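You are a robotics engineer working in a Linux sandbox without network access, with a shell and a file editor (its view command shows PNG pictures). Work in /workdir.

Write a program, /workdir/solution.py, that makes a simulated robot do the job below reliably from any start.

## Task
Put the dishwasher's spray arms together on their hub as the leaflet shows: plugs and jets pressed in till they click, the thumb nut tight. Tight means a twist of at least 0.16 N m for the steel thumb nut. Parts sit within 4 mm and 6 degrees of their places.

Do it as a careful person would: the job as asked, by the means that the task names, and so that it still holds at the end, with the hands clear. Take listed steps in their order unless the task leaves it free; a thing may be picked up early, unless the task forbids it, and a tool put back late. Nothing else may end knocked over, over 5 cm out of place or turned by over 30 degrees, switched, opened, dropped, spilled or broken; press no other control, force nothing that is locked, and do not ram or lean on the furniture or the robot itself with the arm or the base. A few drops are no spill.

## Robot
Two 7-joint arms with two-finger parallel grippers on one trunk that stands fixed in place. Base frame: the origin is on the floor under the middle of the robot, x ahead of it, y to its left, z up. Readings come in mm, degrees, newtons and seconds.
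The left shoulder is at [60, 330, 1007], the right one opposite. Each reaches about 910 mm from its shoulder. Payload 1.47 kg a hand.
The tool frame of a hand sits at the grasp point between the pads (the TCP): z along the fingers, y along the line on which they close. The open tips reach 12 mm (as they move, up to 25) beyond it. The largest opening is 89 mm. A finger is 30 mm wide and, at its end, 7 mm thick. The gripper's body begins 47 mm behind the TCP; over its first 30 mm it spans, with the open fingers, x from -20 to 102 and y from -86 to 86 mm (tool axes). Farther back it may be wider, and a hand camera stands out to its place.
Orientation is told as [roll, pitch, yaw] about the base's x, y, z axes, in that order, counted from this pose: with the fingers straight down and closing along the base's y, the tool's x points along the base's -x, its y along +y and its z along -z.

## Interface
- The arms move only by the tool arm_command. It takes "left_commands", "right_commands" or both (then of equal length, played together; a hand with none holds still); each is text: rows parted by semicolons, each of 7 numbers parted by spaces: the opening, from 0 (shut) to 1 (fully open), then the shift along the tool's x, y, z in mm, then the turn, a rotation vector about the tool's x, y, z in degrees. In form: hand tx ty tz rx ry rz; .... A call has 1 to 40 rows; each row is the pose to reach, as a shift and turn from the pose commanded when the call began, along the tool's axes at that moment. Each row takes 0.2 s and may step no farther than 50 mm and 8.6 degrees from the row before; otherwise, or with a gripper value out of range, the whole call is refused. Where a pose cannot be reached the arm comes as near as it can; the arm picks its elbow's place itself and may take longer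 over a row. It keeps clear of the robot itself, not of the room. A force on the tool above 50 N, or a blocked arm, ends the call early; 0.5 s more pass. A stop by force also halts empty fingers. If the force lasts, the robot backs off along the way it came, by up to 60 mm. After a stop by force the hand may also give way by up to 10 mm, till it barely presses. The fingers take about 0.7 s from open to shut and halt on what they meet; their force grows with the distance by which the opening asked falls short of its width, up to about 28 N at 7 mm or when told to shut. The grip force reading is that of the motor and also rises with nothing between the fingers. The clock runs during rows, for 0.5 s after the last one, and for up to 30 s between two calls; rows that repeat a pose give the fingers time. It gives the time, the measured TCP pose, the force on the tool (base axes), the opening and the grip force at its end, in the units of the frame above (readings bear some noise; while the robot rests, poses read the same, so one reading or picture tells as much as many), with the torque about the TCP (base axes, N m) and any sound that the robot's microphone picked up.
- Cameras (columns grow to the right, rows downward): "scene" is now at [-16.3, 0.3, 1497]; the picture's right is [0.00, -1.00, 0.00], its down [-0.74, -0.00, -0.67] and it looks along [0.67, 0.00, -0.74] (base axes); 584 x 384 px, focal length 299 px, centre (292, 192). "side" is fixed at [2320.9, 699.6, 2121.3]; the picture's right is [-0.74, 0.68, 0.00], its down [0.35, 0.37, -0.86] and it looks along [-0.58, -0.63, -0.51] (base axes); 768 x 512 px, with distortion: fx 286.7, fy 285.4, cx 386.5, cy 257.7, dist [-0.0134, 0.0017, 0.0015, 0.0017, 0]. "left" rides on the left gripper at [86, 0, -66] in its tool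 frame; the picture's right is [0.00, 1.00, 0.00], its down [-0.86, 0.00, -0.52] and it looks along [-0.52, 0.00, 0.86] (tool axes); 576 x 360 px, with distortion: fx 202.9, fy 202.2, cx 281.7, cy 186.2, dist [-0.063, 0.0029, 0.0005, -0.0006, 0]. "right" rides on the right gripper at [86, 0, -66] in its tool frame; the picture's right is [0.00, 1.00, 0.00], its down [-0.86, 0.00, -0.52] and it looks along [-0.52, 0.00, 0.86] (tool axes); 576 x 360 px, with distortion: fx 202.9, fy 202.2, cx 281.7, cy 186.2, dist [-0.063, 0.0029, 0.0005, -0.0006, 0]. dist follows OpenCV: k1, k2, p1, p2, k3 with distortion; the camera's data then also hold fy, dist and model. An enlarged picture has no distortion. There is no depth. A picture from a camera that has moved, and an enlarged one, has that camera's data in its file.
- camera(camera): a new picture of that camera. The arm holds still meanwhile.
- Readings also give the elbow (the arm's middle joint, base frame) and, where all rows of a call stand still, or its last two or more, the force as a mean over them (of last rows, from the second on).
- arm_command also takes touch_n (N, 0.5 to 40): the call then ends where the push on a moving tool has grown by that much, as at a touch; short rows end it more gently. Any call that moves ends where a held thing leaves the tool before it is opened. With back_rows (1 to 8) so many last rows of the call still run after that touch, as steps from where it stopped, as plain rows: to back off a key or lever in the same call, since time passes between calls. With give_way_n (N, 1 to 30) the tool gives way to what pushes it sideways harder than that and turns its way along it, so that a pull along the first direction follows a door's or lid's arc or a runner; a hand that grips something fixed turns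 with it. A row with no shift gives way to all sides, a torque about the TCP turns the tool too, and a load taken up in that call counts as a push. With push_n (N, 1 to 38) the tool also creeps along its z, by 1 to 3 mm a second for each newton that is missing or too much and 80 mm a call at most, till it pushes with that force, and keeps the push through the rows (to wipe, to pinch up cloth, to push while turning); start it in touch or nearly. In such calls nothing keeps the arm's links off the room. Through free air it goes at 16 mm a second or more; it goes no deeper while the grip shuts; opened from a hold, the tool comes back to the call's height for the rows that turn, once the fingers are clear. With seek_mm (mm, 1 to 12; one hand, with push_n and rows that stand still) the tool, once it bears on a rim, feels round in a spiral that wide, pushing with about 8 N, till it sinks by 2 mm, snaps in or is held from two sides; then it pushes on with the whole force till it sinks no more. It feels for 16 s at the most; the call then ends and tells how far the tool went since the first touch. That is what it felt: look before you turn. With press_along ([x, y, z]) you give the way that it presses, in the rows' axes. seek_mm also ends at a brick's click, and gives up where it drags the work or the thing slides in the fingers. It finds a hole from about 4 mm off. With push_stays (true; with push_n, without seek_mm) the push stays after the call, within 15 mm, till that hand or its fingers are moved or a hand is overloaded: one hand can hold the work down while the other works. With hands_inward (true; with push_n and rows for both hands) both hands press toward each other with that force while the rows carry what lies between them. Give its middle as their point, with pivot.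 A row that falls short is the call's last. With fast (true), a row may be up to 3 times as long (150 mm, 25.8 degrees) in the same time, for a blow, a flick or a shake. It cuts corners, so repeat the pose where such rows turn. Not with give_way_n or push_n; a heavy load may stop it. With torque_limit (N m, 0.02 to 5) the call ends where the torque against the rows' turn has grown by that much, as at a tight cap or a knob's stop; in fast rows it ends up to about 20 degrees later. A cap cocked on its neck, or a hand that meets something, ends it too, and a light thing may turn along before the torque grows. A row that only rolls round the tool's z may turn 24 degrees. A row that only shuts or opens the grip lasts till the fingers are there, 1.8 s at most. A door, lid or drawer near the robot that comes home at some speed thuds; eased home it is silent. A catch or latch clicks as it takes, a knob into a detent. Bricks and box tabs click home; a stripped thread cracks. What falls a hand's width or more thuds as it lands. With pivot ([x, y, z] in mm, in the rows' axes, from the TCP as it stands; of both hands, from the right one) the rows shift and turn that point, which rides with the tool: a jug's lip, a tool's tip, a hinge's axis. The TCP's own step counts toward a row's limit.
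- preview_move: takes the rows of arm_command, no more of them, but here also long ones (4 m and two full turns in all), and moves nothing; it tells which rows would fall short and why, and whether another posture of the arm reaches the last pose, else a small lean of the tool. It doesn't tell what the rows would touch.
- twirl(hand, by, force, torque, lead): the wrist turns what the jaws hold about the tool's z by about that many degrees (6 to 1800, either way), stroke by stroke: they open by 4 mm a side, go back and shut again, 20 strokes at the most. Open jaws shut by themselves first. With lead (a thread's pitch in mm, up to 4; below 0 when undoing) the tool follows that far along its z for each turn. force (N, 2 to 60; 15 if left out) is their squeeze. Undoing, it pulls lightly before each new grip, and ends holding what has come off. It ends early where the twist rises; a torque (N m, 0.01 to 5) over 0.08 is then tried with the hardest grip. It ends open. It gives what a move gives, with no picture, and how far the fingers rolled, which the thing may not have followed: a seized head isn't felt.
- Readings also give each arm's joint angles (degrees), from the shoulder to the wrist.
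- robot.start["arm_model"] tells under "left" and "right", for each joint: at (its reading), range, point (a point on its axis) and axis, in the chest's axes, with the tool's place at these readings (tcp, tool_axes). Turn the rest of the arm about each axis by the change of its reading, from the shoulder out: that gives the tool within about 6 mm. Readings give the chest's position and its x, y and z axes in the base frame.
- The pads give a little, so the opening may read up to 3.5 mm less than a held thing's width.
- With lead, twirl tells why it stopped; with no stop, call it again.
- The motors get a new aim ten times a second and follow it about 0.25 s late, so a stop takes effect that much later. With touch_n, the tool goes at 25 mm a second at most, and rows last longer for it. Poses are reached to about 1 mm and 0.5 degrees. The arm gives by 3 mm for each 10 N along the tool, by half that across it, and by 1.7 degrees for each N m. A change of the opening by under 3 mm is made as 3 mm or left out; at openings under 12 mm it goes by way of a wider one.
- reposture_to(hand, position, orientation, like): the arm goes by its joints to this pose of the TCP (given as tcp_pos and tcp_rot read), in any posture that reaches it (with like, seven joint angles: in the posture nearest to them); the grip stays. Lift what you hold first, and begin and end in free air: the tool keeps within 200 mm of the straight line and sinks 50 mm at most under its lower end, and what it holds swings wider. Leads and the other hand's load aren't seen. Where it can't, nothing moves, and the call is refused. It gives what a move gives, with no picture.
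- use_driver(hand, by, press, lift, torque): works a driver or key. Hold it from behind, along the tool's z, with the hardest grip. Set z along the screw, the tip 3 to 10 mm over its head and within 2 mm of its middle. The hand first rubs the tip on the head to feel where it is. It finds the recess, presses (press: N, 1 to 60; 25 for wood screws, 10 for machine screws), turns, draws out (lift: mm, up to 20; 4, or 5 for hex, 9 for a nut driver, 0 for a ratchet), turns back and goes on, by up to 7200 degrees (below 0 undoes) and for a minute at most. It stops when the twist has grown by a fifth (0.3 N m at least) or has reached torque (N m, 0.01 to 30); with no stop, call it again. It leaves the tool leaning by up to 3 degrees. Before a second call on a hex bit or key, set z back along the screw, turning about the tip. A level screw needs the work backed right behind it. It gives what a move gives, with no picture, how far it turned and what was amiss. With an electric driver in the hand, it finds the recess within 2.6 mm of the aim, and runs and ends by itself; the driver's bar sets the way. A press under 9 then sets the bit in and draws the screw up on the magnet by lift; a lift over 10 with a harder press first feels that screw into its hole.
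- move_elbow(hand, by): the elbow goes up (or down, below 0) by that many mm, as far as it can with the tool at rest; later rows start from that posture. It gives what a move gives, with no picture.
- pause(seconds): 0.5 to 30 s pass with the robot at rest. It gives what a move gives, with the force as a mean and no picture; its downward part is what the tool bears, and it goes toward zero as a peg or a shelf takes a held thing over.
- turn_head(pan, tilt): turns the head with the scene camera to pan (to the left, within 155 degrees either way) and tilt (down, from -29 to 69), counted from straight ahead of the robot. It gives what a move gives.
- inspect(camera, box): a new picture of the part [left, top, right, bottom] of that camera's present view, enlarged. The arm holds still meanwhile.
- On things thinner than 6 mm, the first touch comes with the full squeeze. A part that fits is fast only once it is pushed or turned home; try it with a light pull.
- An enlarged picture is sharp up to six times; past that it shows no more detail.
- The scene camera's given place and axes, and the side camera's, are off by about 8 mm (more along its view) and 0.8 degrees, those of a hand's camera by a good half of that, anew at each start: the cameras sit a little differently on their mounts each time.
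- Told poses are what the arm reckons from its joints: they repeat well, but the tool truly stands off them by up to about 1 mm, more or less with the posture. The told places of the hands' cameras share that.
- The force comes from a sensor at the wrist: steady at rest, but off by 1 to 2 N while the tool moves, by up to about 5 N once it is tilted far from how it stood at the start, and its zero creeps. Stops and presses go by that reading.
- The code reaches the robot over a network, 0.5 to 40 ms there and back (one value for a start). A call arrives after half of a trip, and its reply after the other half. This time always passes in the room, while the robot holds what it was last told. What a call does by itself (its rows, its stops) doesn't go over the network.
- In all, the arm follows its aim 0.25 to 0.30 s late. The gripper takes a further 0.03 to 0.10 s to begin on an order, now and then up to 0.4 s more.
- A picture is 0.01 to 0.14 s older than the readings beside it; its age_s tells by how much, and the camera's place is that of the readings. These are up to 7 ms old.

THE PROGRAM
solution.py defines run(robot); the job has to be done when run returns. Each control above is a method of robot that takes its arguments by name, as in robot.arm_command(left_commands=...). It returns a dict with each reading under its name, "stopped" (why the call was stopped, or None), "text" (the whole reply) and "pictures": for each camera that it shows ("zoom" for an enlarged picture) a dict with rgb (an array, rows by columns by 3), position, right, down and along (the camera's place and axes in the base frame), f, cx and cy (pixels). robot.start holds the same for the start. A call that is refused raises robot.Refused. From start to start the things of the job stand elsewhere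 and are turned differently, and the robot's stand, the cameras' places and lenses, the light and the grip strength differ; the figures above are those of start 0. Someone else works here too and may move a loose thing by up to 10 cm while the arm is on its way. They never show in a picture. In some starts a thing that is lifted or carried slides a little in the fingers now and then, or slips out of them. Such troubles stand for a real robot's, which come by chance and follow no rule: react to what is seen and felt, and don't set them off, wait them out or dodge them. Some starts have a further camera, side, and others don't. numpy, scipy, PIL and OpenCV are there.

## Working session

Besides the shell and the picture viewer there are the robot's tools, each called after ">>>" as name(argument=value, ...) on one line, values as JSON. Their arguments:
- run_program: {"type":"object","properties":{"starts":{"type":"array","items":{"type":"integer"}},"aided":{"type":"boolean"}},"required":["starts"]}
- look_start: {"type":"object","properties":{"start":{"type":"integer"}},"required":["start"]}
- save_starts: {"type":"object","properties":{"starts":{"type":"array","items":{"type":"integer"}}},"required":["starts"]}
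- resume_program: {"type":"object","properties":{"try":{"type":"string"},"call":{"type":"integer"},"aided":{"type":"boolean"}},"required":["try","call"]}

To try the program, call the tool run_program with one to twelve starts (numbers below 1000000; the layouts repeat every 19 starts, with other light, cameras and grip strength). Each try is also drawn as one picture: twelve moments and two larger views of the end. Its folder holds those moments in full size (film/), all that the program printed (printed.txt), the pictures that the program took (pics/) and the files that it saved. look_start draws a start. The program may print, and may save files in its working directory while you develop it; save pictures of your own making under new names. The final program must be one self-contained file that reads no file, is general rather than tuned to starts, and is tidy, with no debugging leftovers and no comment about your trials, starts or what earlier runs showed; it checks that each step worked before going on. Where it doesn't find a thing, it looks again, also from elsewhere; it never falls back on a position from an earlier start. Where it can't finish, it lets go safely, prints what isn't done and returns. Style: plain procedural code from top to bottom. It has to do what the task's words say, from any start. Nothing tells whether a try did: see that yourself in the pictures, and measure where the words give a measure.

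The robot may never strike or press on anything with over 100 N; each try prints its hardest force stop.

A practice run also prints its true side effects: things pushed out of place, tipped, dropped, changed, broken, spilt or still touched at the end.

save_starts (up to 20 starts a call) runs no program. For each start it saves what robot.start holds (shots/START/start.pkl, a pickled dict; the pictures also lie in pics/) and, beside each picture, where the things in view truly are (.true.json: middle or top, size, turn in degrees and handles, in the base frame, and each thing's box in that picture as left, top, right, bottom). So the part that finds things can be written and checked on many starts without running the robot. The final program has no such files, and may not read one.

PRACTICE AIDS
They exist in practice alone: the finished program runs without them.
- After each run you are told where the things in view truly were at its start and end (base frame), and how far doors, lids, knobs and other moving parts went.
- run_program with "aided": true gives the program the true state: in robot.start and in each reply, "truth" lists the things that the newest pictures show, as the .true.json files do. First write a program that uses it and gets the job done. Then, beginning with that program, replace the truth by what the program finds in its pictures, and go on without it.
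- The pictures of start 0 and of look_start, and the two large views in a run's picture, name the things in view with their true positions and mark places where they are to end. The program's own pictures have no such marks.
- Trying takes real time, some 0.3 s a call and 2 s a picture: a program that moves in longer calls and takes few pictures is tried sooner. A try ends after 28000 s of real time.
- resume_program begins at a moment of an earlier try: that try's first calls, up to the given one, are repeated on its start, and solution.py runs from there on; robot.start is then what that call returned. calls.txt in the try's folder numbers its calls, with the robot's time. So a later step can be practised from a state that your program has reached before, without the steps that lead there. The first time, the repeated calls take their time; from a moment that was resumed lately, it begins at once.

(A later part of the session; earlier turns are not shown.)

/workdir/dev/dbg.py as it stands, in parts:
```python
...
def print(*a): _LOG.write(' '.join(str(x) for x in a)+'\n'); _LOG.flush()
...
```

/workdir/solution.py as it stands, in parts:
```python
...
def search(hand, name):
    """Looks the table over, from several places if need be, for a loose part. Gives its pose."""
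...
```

>>> run_program(starts=[827100,83567,214319,159973,481941,603060,326034,493110,696074,145962,733657,329474])

```text
start 827100: the program ran to its end; ended at 853 s after 624 calls; force stops 0; side effects: none; picture: runs/063_start827100/film.png
truly, at the start (base frame, mm): spray arm hub middle [773.0, 129.0, 805.0], turned -94.0 degrees; bearing ring middle [577.0, -181.0, 750.0], turned -10.0 degrees; thick wash arm middle [605.0, 157.0, 763.0], turned -90.0 degrees; thin rinse arm middle [535.0, 158.0, 762.0], turned -90.0 degrees; end plug middle [638.0, -194.0, 761.0], turned -11.0 degrees; end plug middle [626.0, -262.0, 761.0], turned 170.0 degrees; blue rinse jet middle [700.0, -205.0, 758.0], turned -10.0 degrees; blue rinse jet middle [741.0, -284.0, 758.0], turned -10.0 degrees; yellow rinse jet middle [687.0, -274.0, 758.0], turned -10.0 degrees; yellow rinse jet middle [754.0, -215.0, 758.0], turned -10.0 degrees; steel thumb nut middle [564.0, -254.0, 753.0], turned -10.0 degrees; jet tray middle [664.0, -234.0, 747.0], turned -100.0 degrees; spray arm tray middle [571.0, 158.0, 747.0], turned -90.0 degrees
truly, at the end (base frame, mm): spray arm hub middle [744.0, 88.0, 805.0], turned -94.0 degrees; bearing ring middle [744.0, 88.0, 781.0], turned 2.0 degrees; thick wash arm middle [744.0, 88.0, 806.0], turned -90.0 degrees; thin rinse arm middle [744.0, 88.0, 843.0], turned -91.0 degrees; end plug middle [744.0, 297.0, 806.0], turned -180.0 degrees; end plug middle [745.0, -121.0, 806.0], turned 0.0 degrees; blue rinse jet middle [749.0, 258.0, 859.0], turned -7.0 degrees; blue rinse jet middle [740.0, -82.0, 859.0], turned -28.0 degrees; yellow rinse jet middle [746.0, 168.0, 859.0], turned -10.0 degrees; yellow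 rinse jet middle [742.0, 8.0, 859.0], turned -27.0 degrees; steel thumb nut middle [744.0, 88.0, 871.0], turned -26.0 degrees; jet tray middle [664.0, -235.0, 747.0], turned -100.0 degrees; spray arm tray middle [571.0, 158.0, 747.0], turned -90.0 degrees

start 83567: the program ran to its end; ended at 829 s after 626 calls; force stops 0; side effects: none; picture: runs/063_start83567/film.png
truly, at the start (base frame, mm): spray arm hub middle [768.0, 110.0, 805.0], turned -97.0 degrees; bearing ring middle [595.0, -185.0, 750.0], turned 0.0 degrees; thick wash arm middle [606.0, 211.0, 763.0], turned -93.0 degrees; thin rinse arm middle [536.0, 214.0, 762.0], turned -93.0 degrees; end plug middle [657.0, -188.0, 761.0], turned -1.0 degrees; end plug middle [656.0, -257.0, 761.0], turned 180.0 degrees; blue rinse jet middle [720.0, -188.0, 758.0], turned 0.0 degrees; blue rinse jet middle [774.0, -258.0, 758.0], turned 0.0 degrees; yellow rinse jet middle [719.0, -258.0, 758.0], turned 0.0 degrees; yellow rinse jet middle [775.0, -188.0, 758.0], turned 0.0 degrees; steel thumb nut middle [594.0, -259.0, 753.0], turned 0.0 degrees; spray arm tray middle [572.0, 213.0, 747.0], turned -93.0 degrees; jet tray middle [690.0, -222.0, 747.0], turned -90.0 degrees
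truly, at the end (base frame, mm): spray arm hub middle [752.0, 89.0, 805.0], turned -94.0 degrees; bearing ring middle [752.0, 89.0, 781.0], turned 13.0 degrees; thick wash arm middle [752.0, 88.0, 806.0], turned -92.0 degrees; thin rinse arm middle [752.0, 88.0, 843.0], turned -91.0 degrees; end plug middle [760.0, 297.0, 806.0], turned 178.0 degrees; end plug middle [745.0, -120.0, 806.0], turned -2.0 degrees; blue rinse jet middle [756.0, 258.0, 859.0], turned -3.0 degrees; blue rinse jet middle [748.0, -82.0, 859.0], turned -22.0 degrees; yellow rinse jet middle [754.0, 168.0, 859.0], turned -2.0 degrees; yellow rinse jet middle [750.0, 8.0, 859.0], turned -20.0 degrees; steel thumb nut middle [752.0, 89.0, 871.0], turned -19.0 degrees; spray arm tray middle [572.0, 213.0, 747.0], turned -93.0 degrees; jet tray middle [690.0, -222.0, 747.0], turned -90.0 degrees

start 214319: the program ran to its end; ended at 831 s after 614 calls; force stops 0; side effects: none; picture: runs/063_start214319/film.png
truly, at the start (base frame, mm): spray arm hub middle [768.0, 185.0, 805.0], turned -98.0 degrees; bearing ring middle [604.0, -180.0, 750.0], turned -2.0 degrees; thick wash arm middle [600.0, 190.0, 763.0], turned -93.0 degrees; thin rinse arm middle [530.0, 193.0, 762.0], turned -93.0 degrees; end plug middle [666.0, -185.0, 761.0], turned -2.0 degrees; end plug middle [663.0, -254.0, 761.0], turned 178.0 degrees; blue rinse jet middle [729.0, -188.0, 758.0], turned -2.0 degrees; blue rinse jet middle [781.0, -260.0, 758.0], turned -2.0 degrees; yellow rinse jet middle [726.0, -258.0, 758.0], turned -2.0 degrees; yellow rinse jet middle [784.0, -190.0, 758.0], turned -2.0 degrees; steel thumb nut middle [601.0, -254.0, 753.0], turned -2.0 degrees; spray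 arm tray middle [566.0, 191.0, 747.0], turned -93.0 degrees
truly, at the end (base frame, mm): spray arm hub middle [732.0, 89.0, 805.0], turned -97.0 degrees; bearing ring middle [732.0, 89.0, 781.0], turned 12.0 degrees; thick wash arm middle [732.0, 89.0, 806.0], turned -92.0 degrees; thin rinse arm middle [732.0, 89.0, 843.0], turned -91.0 degrees; end plug middle [738.0, 297.0, 806.0], turned 178.0 degrees; end plug middle [727.0, -120.0, 806.0], turned -2.0 degrees; blue rinse jet middle [729.0, -81.0, 859.0], turned -29.0 degrees; blue rinse jet middle [736.0, 259.0, 859.0], turned 3.0 degrees; yellow rinse jet middle [734.0, 169.0, 859.0], turned -7.0 degrees; yellow rinse jet middle [731.0, 9.0, 859.0], turned -21.0 degrees; steel thumb nut middle [732.0, 89.0, 871.0], turned -21.0 degrees; spray arm tray middle [566.0, 191.0, 747.0], turned -93.0 degrees; jet tray middle [698.0, -221.0, 747.0], turned -92.0 degrees

start 159973: the program ran to its end; ended at 878 s after 639 calls; force stops 0; side effects: none; picture: runs/063_start159973/film.png
truly, at the start (base frame, mm): spray arm hub middle [771.0, 193.0, 805.0], turned -99.0 degrees; bearing ring middle [567.0, -200.0, 750.0], turned 16.0 degrees; thick wash arm middle [602.0, 224.0, 763.0], turned -93.0 degrees; thin rinse arm middle [532.0, 228.0, 762.0], turned -93.0 degrees; end plug middle [627.0, -186.0, 761.0], turned 16.0 degrees; end plug middle [646.0, -252.0, 761.0], turned -164.0 degrees; blue rinse jet middle [688.0, -168.0, 758.0], turned 16.0 degrees; blue rinse jet middle [760.0, -221.0, 758.0], turned 16.0 degrees; yellow rinse jet middle [707.0, -236.0, 758.0], turned 16.0 degrees; yellow rinse jet middle [741.0, -153.0, 758.0], turned 16.0 degrees; steel thumb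 nut middle [587.0, -272.0, 753.0], turned 16.0 degrees; jet tray middle [668.0, -210.0, 747.0], turned -74.0 degrees; spray arm tray middle [568.0, 226.0, 747.0], turned -93.0 degrees
truly, at the end (base frame, mm): spray arm hub middle [740.0, 92.0, 805.0], turned -101.0 degrees; bearing ring middle [740.0, 92.0, 781.0], turned 23.0 degrees; thick wash arm middle [740.0, 92.0, 806.0], turned -92.0 degrees; thin rinse arm middle [740.0, 91.0, 843.0], turned -92.0 degrees; end plug middle [749.0, 300.0, 806.0], turned 178.0 degrees; end plug middle [732.0, -117.0, 806.0], turned -2.0 degrees; blue rinse jet middle [747.0, 261.0, 859.0], turned 14.0 degrees; blue rinse jet middle [733.0, -78.0, 859.0], turned -9.0 degrees; yellow rinse jet middle [743.0, 171.0, 859.0], turned 13.0 degrees; yellow rinse jet middle [737.0, 11.0, 859.0], turned -8.0 degrees; steel thumb nut middle [740.0, 92.0, 871.0], turned -8.0 degrees; spray arm tray middle [568.0, 226.0, 747.0], turned -93.0 degrees; jet tray middle [669.0, -210.0, 747.0], turned -74.0 degrees
the thumb nut: the nut is not where it was

start 481941: the program ran to its end; ended at 871 s after 624 calls; force stops 0; side effects: none; picture: runs/063_start481941/film.png
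truly, at the start (base frame, mm): spray arm hub middle [759.0, 129.0, 805.0], turned -87.0 degrees; bearing ring middle [553.0, -102.0, 750.0], turned -4.0 degrees; thick wash arm middle [603.0, 240.0, 763.0], turned -92.0 degrees; thin rinse arm middle [533.0, 243.0, 762.0], turned -92.0 degrees; end plug middle [615.0, -109.0, 761.0], turned -4.0 degrees; end plug middle [610.0, -178.0, 761.0], turned 176.0 degrees; blue rinse jet middle [677.0, -113.0, 758.0], turned -4.0 degrees; blue rinse jet middle [727.0, -187.0, 758.0], turned -4.0 degrees; yellow rinse jet middle [672.0, -183.0, 758.0], turned -4.0 degrees; yellow rinse jet middle [732.0, -117.0, 758.0], turned -4.0 degrees; steel thumb nut middle [548.0, -176.0, 753.0], turned -4.0 degrees; spray arm tray middle [569.0, 242.0, 747.0], turned -92.0 degrees; jet tray middle [645.0, -146.0, 747.0], turned -94.0 degrees
truly, at the end (base frame, mm): spray arm hub middle [732.0, 86.0, 805.0], turned -90.0 degrees; bearing ring middle [733.0, 86.0, 781.0], turned -1.0 degrees; thick wash arm middle [733.0, 86.0, 806.0], turned -92.0 degrees; thin rinse arm middle [732.0, 86.0, 843.0], turned -92.0 degrees; end plug middle [740.0, 295.0, 806.0], turned 178.0 degrees; end plug middle [725.0, -122.0, 806.0], turned -2.0 degrees; blue rinse jet middle [738.0, 256.0, 859.0], turned -12.0 degrees; blue rinse jet middle [726.0, -84.0, 859.0], turned -32.0 degrees; yellow rinse jet middle [735.0, 166.0, 859.0], turned -14.0 degrees; yellow rinse jet middle [729.0, 6.0, 859.0], turned -30.0 degrees; steel thumb nut middle [732.0, 86.0, 871.0], turned -32.0 degrees; spray arm tray middle [569.0, 242.0, 747.0], turned -92.0 degrees; jet tray middle [645.0, -146.0, 747.0], turned -94.0 degrees

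start 603060: the program ran to its end; ended at 851 s after 627 calls; force stops 0; side effects: none; picture: runs/063_start603060/film.png
truly, at the start (base frame, mm): spray arm hub middle [777.0, 122.0, 805.0], turned -91.0 degrees; bearing ring middle [600.0, -178.0, 750.0], turned -1.0 degrees; thick wash arm middle [592.0, 141.0, 763.0], turned -91.0 degrees; thin rinse arm middle [522.0, 143.0, 762.0], turned -91.0 degrees; end plug middle [662.0, -181.0, 761.0], turned -1.0 degrees; end plug middle [661.0, -250.0, 761.0], turned 179.0 degrees; blue rinse jet middle [725.0, -182.0, 758.0], turned -1.0 degrees; blue rinse jet middle [779.0, -254.0, 758.0], turned -1.0 degrees; yellow rinse jet middle [724.0, -252.0, 758.0], turned -1.0 degrees; yellow rinse jet middle [780.0, -184.0, 758.0], turned -1.0 degrees; steel thumb nut middle [599.0, -252.0, 753.0], turned -1.0 degrees; spray arm tray middle [558.0, 142.0, 747.0], turned -91.0 degrees
truly, at the end (base frame, mm): spray arm hub middle [732.0, 85.0, 805.0], turned -85.0 degrees; bearing ring middle [732.0, 85.0, 781.0], turned 14.0 degrees; thick wash arm middle [732.0, 85.0, 806.0], turned -90.0 degrees; thin rinse arm middle [732.0, 85.0, 843.0], turned -91.0 degrees; end plug middle [734.0, 294.0, 806.0], turned 180.0 degrees; end plug middle [731.0, -124.0, 806.0], turned 0.0 degrees; blue rinse jet middle [734.0, 255.0, 859.0], turned -2.0 degrees; blue rinse jet middle [730.0, -85.0, 859.0], turned -21.0 degrees; yellow rinse jet middle [733.0, 165.0, 859.0], turned -2.0 degrees; yellow rinse jet middle [731.0, 5.0, 859.0], turned -18.0 degrees; steel thumb nut middle [732.0, 85.0, 871.0], turned -20.0 degrees; spray arm tray middle [558.0, 142.0, 747.0], turned -91.0 degrees; jet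 tray middle [695.0, -216.0, 747.0], turned -91.0 degrees

start 326034: the program ran to its end; ended at 850 s after 619 calls; force stops 0; side effects: none; picture: runs/063_start326034/film.png
truly, at the start (base frame, mm): spray arm hub middle [765.0, 189.0, 805.0], turned -93.0 degrees; bearing ring middle [597.0, -190.0, 750.0], turned -6.0 degrees; thick wash arm middle [599.0, 200.0, 763.0], turned -88.0 degrees; thin rinse arm middle [529.0, 197.0, 762.0], turned -88.0 degrees; end plug middle [658.0, -199.0, 761.0], turned -6.0 degrees; end plug middle [651.0, -267.0, 761.0], turned 174.0 degrees; blue rinse jet middle [721.0, -205.0, 758.0], turned -6.0 degrees; blue rinse jet middle [768.0, -280.0, 758.0], turned -6.0 degrees; yellow rinse jet middle [714.0, -274.0, 758.0], turned -6.0 degrees; yellow rinse jet middle [776.0, -211.0, 758.0], turned -6.0 degrees; steel thumb nut middle [589.0, -263.0, 753.0], turned -6.0 degrees; spray arm tray middle [565.0, 198.0, 747.0], turned -88.0 degrees
truly, at the end (base frame, mm): spray arm hub middle [738.0, 90.0, 805.0], turned -90.0 degrees; bearing ring middle [738.0, 90.0, 781.0], turned 9.0 degrees; thick wash arm middle [739.0, 89.0, 806.0], turned -88.0 degrees; thin rinse arm middle [739.0, 89.0, 843.0], turned -87.0 degrees; end plug middle [731.0, 298.0, 806.0], turned -178.0 degrees; end plug middle [747.0, -119.0, 806.0], turned 2.0 degrees; blue rinse jet middle [731.0, 259.0, 859.0], turned -2.0 degrees; blue rinse jet middle [746.0, -81.0, 859.0], turned -23.0 degrees; yellow rinse jet middle [735.0, 169.0, 859.0], turned -2.0 degrees; yellow rinse jet middle [742.0, 9.0, 859.0], turned -19.0 degrees; steel thumb nut middle [738.0, 90.0, 871.0], turned -24.0 degrees; spray arm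 tray middle [565.0, 198.0, 747.0], turned -88.0 degrees; jet tray middle [687.0, -237.0, 747.0], turned -96.0 degrees

start 493110: the program ran to its end; ended at 860 s after 618 calls; force stops 0; side effects: none; picture: runs/063_start493110/film.png
truly, at the start (base frame, mm): spray arm hub middle [761.0, 236.0, 805.0], turned -90.0 degrees; bearing ring middle [601.0, -70.0, 750.0], turned -7.0 degrees; thick wash arm middle [606.0, 275.0, 763.0], turned -88.0 degrees; thin rinse arm middle [536.0, 273.0, 762.0], turned -88.0 degrees; end plug middle [662.0, -79.0, 761.0], turned -7.0 degrees; end plug middle [654.0, -148.0, 761.0], turned 173.0 degrees; blue rinse jet middle [725.0, -86.0, 758.0], turned -7.0 degrees; blue rinse jet middle [771.0, -162.0, 758.0], turned -7.0 degrees; yellow rinse jet middle [717.0, -156.0, 758.0], turned -7.0 degrees; yellow rinse jet middle [779.0, -93.0, 758.0], turned -7.0 degrees; steel thumb nut middle [592.0, -143.0, 753.0], turned -7.0 degrees; jet tray middle [691.0, -118.0, 747.0], turned -97.0 degrees; spray arm tray middle [572.0, 274.0, 747.0], turned -88.0 degrees
truly, at the end (base frame, mm): spray arm hub middle [743.0, 91.0, 805.0], turned -90.0 degrees; bearing ring middle [743.0, 90.0, 781.0], turned -2.0 degrees; thick wash arm middle [744.0, 90.0, 806.0], turned -86.0 degrees; thin rinse arm middle [743.0, 90.0, 843.0], turned -85.0 degrees; end plug middle [731.0, 299.0, 806.0], turned -176.0 degrees; end plug middle [757.0, -118.0, 806.0], turned 4.0 degrees; blue rinse jet middle [758.0, -79.0, 859.0], turned -31.0 degrees; blue rinse jet middle [728.0, 259.0, 859.0], turned -1.0 degrees; yellow rinse jet middle [736.0, 170.0, 859.0], turned -9.0 degrees; yellow rinse jet middle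 [750.0, 10.0, 859.0], turned -25.0 degrees; steel thumb nut middle [743.0, 91.0, 871.0], turned -24.0 degrees; spray arm tray middle [572.0, 274.0, 747.0], turned -88.0 degrees; jet tray middle [691.0, -118.0, 747.0], turned -97.0 degrees

start 696074: the program ran to its end; ended at 895 s after 667 calls; force stops 0; side effects: none; picture: runs/063_start696074/film.png
truly, at the start (base frame, mm): spray arm hub middle [776.0, 40.0, 805.0], turned -94.0 degrees; bearing ring middle [527.0, -292.0, 750.0], turned 10.0 degrees; thick wash arm middle [611.0, 80.0, 763.0], turned -86.0 degrees; thin rinse arm middle [541.0, 75.0, 762.0], turned -86.0 degrees; end plug middle [589.0, -284.0, 761.0], turned 9.0 degrees; end plug middle [600.0, -352.0, 761.0], turned -170.0 degrees; blue rinse jet middle [650.0, -273.0, 758.0], turned 10.0 degrees; blue rinse jet middle [716.0, -333.0, 758.0], turned 10.0 degrees; yellow rinse jet middle [662.0, -342.0, 758.0], turned 10.0 degrees; yellow rinse jet middle [705.0, -264.0, 758.0], turned 10.0 degrees; steel thumb nut middle [539.0, -365.0, 753.0], turned 10.0 degrees; spray arm tray middle [577.0, 78.0, 747.0], turned -86.0 degrees; jet tray middle [627.0, -313.0, 747.0], turned -80.0 degrees
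truly, at the end (base frame, mm): spray arm hub middle [754.0, 89.0, 805.0], turned -101.0 degrees; bearing ring middle [754.0, 89.0, 781.0], turned 36.0 degrees; thick wash arm middle [754.0, 89.0, 806.0], turned -85.0 degrees; thin rinse arm middle [754.0, 89.0, 843.0], turned -86.0 degrees; end plug middle [737.0, 297.0, 806.0], turned -175.0 degrees; end plug middle [772.0, -119.0, 806.0], turned 5.0 degrees; blue rinse jet middle [743.0, 259.0, 859.0], turned 27.0 degrees; blue rinse jet middle [766.0, -80.0, 859.0], turned 2.0 degrees; yellow rinse jet middle [760.0, 10.0, 859.0], turned 12.0 degrees; yellow rinse jet middle [749.0, 169.0, 859.0], turned 21.0 degrees; steel thumb nut middle [754.0, 89.0, 871.0], turned 6.0 degrees; jet tray middle [627.0, -313.0, 747.0], turned -80.0 degrees; spray arm tray middle [577.0, 78.0, 747.0], turned -86.0 degrees
the thick arm: the thick arm slipped out of the fingers

start 145962: the program ran to its end; ended at 841 s after 633 calls; force stops 0; side effects: none; picture: runs/063_start145962/film.png
truly, at the start (base frame, mm): spray arm hub middle [765.0, 196.0, 805.0], turned -99.0 degrees; bearing ring middle [526.0, -57.0, 750.0], turned -2.0 degrees; thick wash arm middle [597.0, 299.0, 763.0], turned -91.0 degrees; thin rinse arm middle [527.0, 301.0, 762.0], turned -91.0 degrees; end plug middle [588.0, -61.0, 761.0], turned -2.0 degrees; end plug middle [586.0, -130.0, 761.0], turned 179.0 degrees; blue rinse jet middle [651.0, -62.0, 758.0], turned -2.0 degrees; blue rinse jet middle [704.0, -134.0, 758.0], turned -2.0 degrees; yellow rinse jet middle [649.0, -132.0, 758.0], turned -2.0 degrees; yellow rinse jet middle [706.0, -64.0, 758.0], turned -2.0 degrees; steel thumb nut middle [524.0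, -131.0, 753.0], turned -2.0 degrees; spray arm tray middle [563.0, 300.0, 747.0], turned -91.0 degrees; jet tray middle [620.0, -97.0, 747.0], turned -92.0 degrees
truly, at the end (base frame, mm): spray arm hub middle [724.0, 87.0, 805.0], turned -97.0 degrees; bearing ring middle [724.0, 87.0, 781.0], turned -7.0 degrees; thick wash arm middle [724.0, 87.0, 806.0], turned -90.0 degrees; thin rinse arm middle [724.0, 87.0, 843.0], turned -88.0 degrees; end plug middle [726.0, 295.0, 806.0], turned 180.0 degrees; end plug middle [723.0, -122.0, 806.0], turned 0.0 degrees; blue rinse jet middle [729.0, -83.0, 859.0], turned -38.0 degrees; blue rinse jet middle [720.0, 257.0, 859.0], turned -4.0 degrees; yellow rinse jet middle [722.0, 167.0, 859.0], turned -7.0 degrees; yellow rinse jet middle [727.0, 7.0, 859.0], turned -22.0 degrees; steel thumb nut middle [724.0, 87.0, 871.0], turned -31.0 degrees; spray arm tray middle [563.0, 300.0, 747.0], turned -91.0 degrees; jet tray middle [620.0, -97.0, 747.0], turned -92.0 degrees

start 733657: the program ran to its end; ended at 880 s after 640 calls; force stops 0; side effects: none; picture: runs/063_start733657/film.png
truly, at the start (base frame, mm): spray arm hub middle [774.0, 89.0, 805.0], turned -83.0 degrees; bearing ring middle [554.0, -294.0, 750.0], turned 24.0 degrees; thick wash arm middle [607.0, 103.0, 763.0], turned -90.0 degrees; thin rinse arm middle [537.0, 104.0, 762.0], turned -90.0 degrees; end plug middle [611.0, -271.0, 761.0], turned 24.0 degrees; end plug middle [640.0, -334.0, 761.0], turned -156.0 degrees; blue rinse jet middle [669.0, -244.0, 758.0], turned 24.0 degrees; blue rinse jet middle [748.0, -285.0, 758.0], turned 24.0 degrees; yellow rinse jet middle [697.0, -308.0, 758.0],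 turned 24.0 degrees; yellow rinse jet middle [719.0, -222.0, 758.0], turned 24.0 degrees; steel thumb nut middle [584.0, -362.0, 753.0], turned 24.0 degrees; spray arm tray middle [573.0, 104.0, 747.0], turned -90.0 degrees; jet tray middle [656.0, -289.0, 747.0], turned -66.0 degrees
truly, at the end (base frame, mm): spray arm hub middle [749.0, 91.0, 805.0], turned -82.0 degrees; bearing ring middle [749.0, 91.0, 781.0], turned 49.0 degrees; thick wash arm middle [749.0, 91.0, 806.0], turned -89.0 degrees; thin rinse arm middle [749.0, 91.0, 843.0], turned -90.0 degrees; end plug middle [747.0, 299.0, 806.0], turned -179.0 degrees; end plug middle [752.0, -118.0, 806.0], turned 1.0 degrees; blue rinse jet middle [750.0, 261.0, 859.0], turned 28.0 degrees; blue rinse jet middle [748.0, -79.0, 859.0], turned 7.0 degrees; yellow rinse jet middle [749.0, 11.0, 859.0], turned 16.0 degrees; yellow rinse jet middle [750.0, 171.0, 859.0], turned 22.0 degrees; steel thumb nut middle [749.0, 91.0, 871.0], turned 18.0 degrees; jet tray middle [656.0, -289.0, 747.0], turned -66.0 degrees; spray arm tray middle [573.0, 104.0, 747.0], turned -90.0 degrees

start 329474: the program ran to its end; ended at 834 s after 598 calls; force stops 0; side effects: none; picture: runs/063_start329474/film.png
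truly, at the start (base frame, mm): spray arm hub middle [755.0, 61.0, 805.0], turned -92.0 degrees; bearing ring middle [541.0, -209.0, 750.0], turned 6.0 degrees; thick wash arm middle [595.0, 142.0, 763.0], turned -91.0 degrees; thin rinse arm middle [525.0, 144.0, 762.0], turned -91.0 degrees; end plug middle [603.0, -205.0, 761.0], turned 6.0 degrees; end plug middle [610.0, -274.0, 761.0], turned -174.0 degrees; blue rinse jet middle [666.0, -199.0, 758.0], turned 6.0 degrees; blue rinse jet middle [728.0, -263.0, 758.0], turned 6.0 degrees; yellow rinse jet middle [673.0, -268.0, 758.0], turned 6.0 degrees; yellow rinse jet middle [721.0, -193.0, 758.0], turned 6.0 degrees; steel thumb nut middle [549.0, -283.0, 753.0], turned 6.0 degrees; jet tray middle [640.0, -236.0, 747.0], turned -84.0 degrees; spray arm tray middle [561.0, 143.0, 747.0], turned -91.0 degrees
truly, at the end (base frame, mm): spray arm hub middle [755.0, 60.0, 805.0], turned -92.0 degrees; bearing ring middle [755.0, 61.0, 781.0], turned 16.0 degrees; thick wash arm middle [756.0, 60.0, 806.0], turned -91.0 degrees; thin rinse arm middle [755.0, 60.0, 843.0], turned -91.0 degrees; end plug middle [759.0, 269.0, 806.0], turned 179.0 degrees; end plug middle [753.0, -148.0, 806.0], turned -1.0 degrees; blue rinse jet middle [758.0, 230.0, 859.0], turned 0.0 degrees; blue rinse jet middle [753.0, -110.0, 859.0], turned 0.0 degrees; yellow rinse jet middle [757.0, 140.0, 859.0], turned 6.0 degrees; yellow rinse jet middle [754.0, -20.0, 859.0], turned -12.0 degrees; steel thumb nut middle [755.0, 60.0, 871.0], turned -11.0 degrees; jet tray middle [640.0, -237.0, 747.0], turned -84.0 degrees; spray arm tray middle [561.0, 143.0, 747.0], turned -91.0 degrees
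```

```bash
cd /workdir; for d in runs/063_*; do echo "$d: $(tr '\n' '|' < $d/printed.txt)"; done; ls runs/063_start696074 runs/063_start696074/film
```

```text
runs/063_start145962: 
runs/063_start159973: the thumb nut: the nut is not where it was|
runs/063_start214319: 
runs/063_start326034: 
runs/063_start329474: 
runs/063_start481941: 
runs/063_start493110: 
runs/063_start603060: 
runs/063_start696074: the thick arm: the thick arm slipped out of the fingers|
runs/063_start733657: 
runs/063_start827100: 
runs/063_start83567: 
runs/063_start696074:
calls.txt
film
film.png
pics
printed.txt
solution.py

runs/063_start696074/film:
00_0s.png
01_37s.png
02_73s.png
03_108s.png
04_156s.png
05_216s.png
06_298s.png
07_411s.png
08_567s.png
09_665s.png
10_778s.png
11_895s.png
```

View /workdir/runs/063_start696074/film.png

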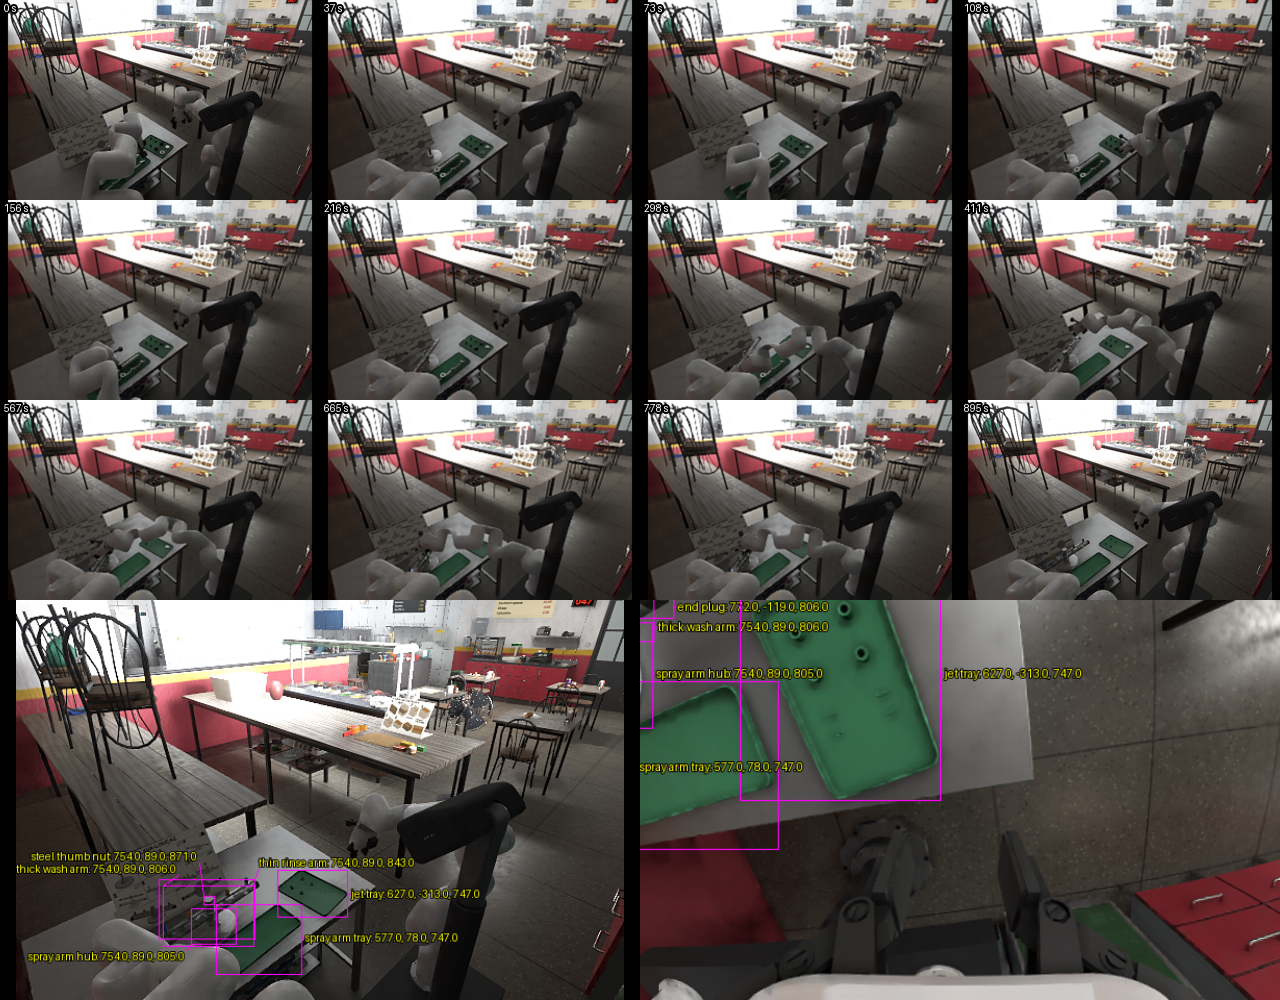

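View /workdir/runs/063_start159973/film.png

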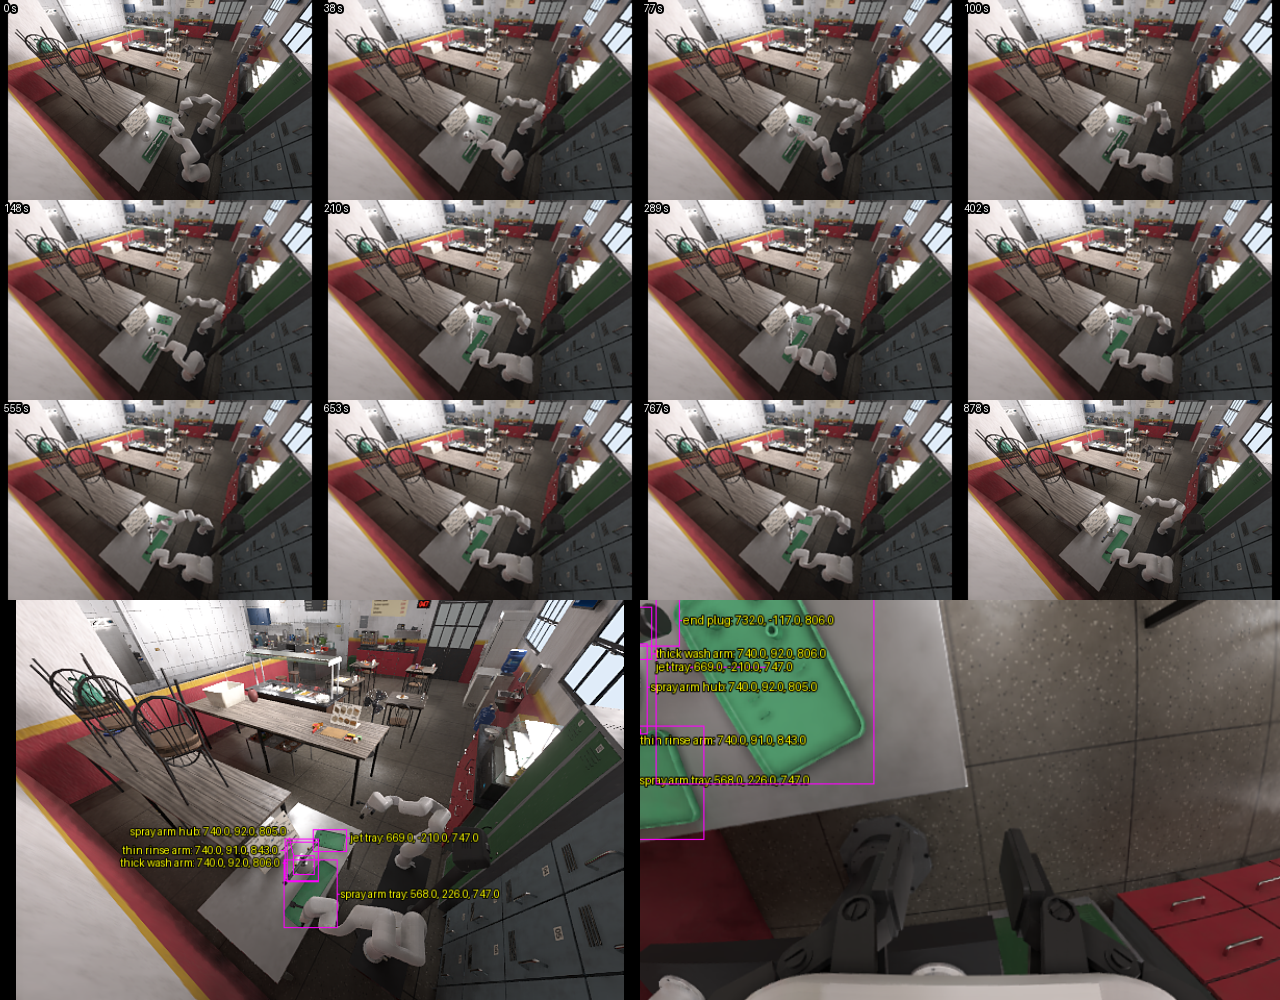

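```bash
cd /workdir && python3 - <<'EOF'
import random,glob,re
used={int(re.search(r'start(\d+)',d).group(1)) for d in glob.glob('runs/*start*')}
random.seed(77)
out=[];lay=[]
while len(out)<24:
    n=random.randrange(20000,999999)
    if n not in used and (n%19 not in lay or len(lay)>=19): out.append(n);lay.append(n%19)
print(out[:12]);print(out[12:])
EOF
cmp solution.py bak/final_063.py && echo same
```

```text
[857933, 285005, 361737, 226899, 272175, 222511, 140651, 326524, 604995, 269362, 172537, 602893]
[22544, 912462, 541299, 427427, 357098, 836546, 964926, 478899, 644239, 758471, 584915, 100005]
same
```

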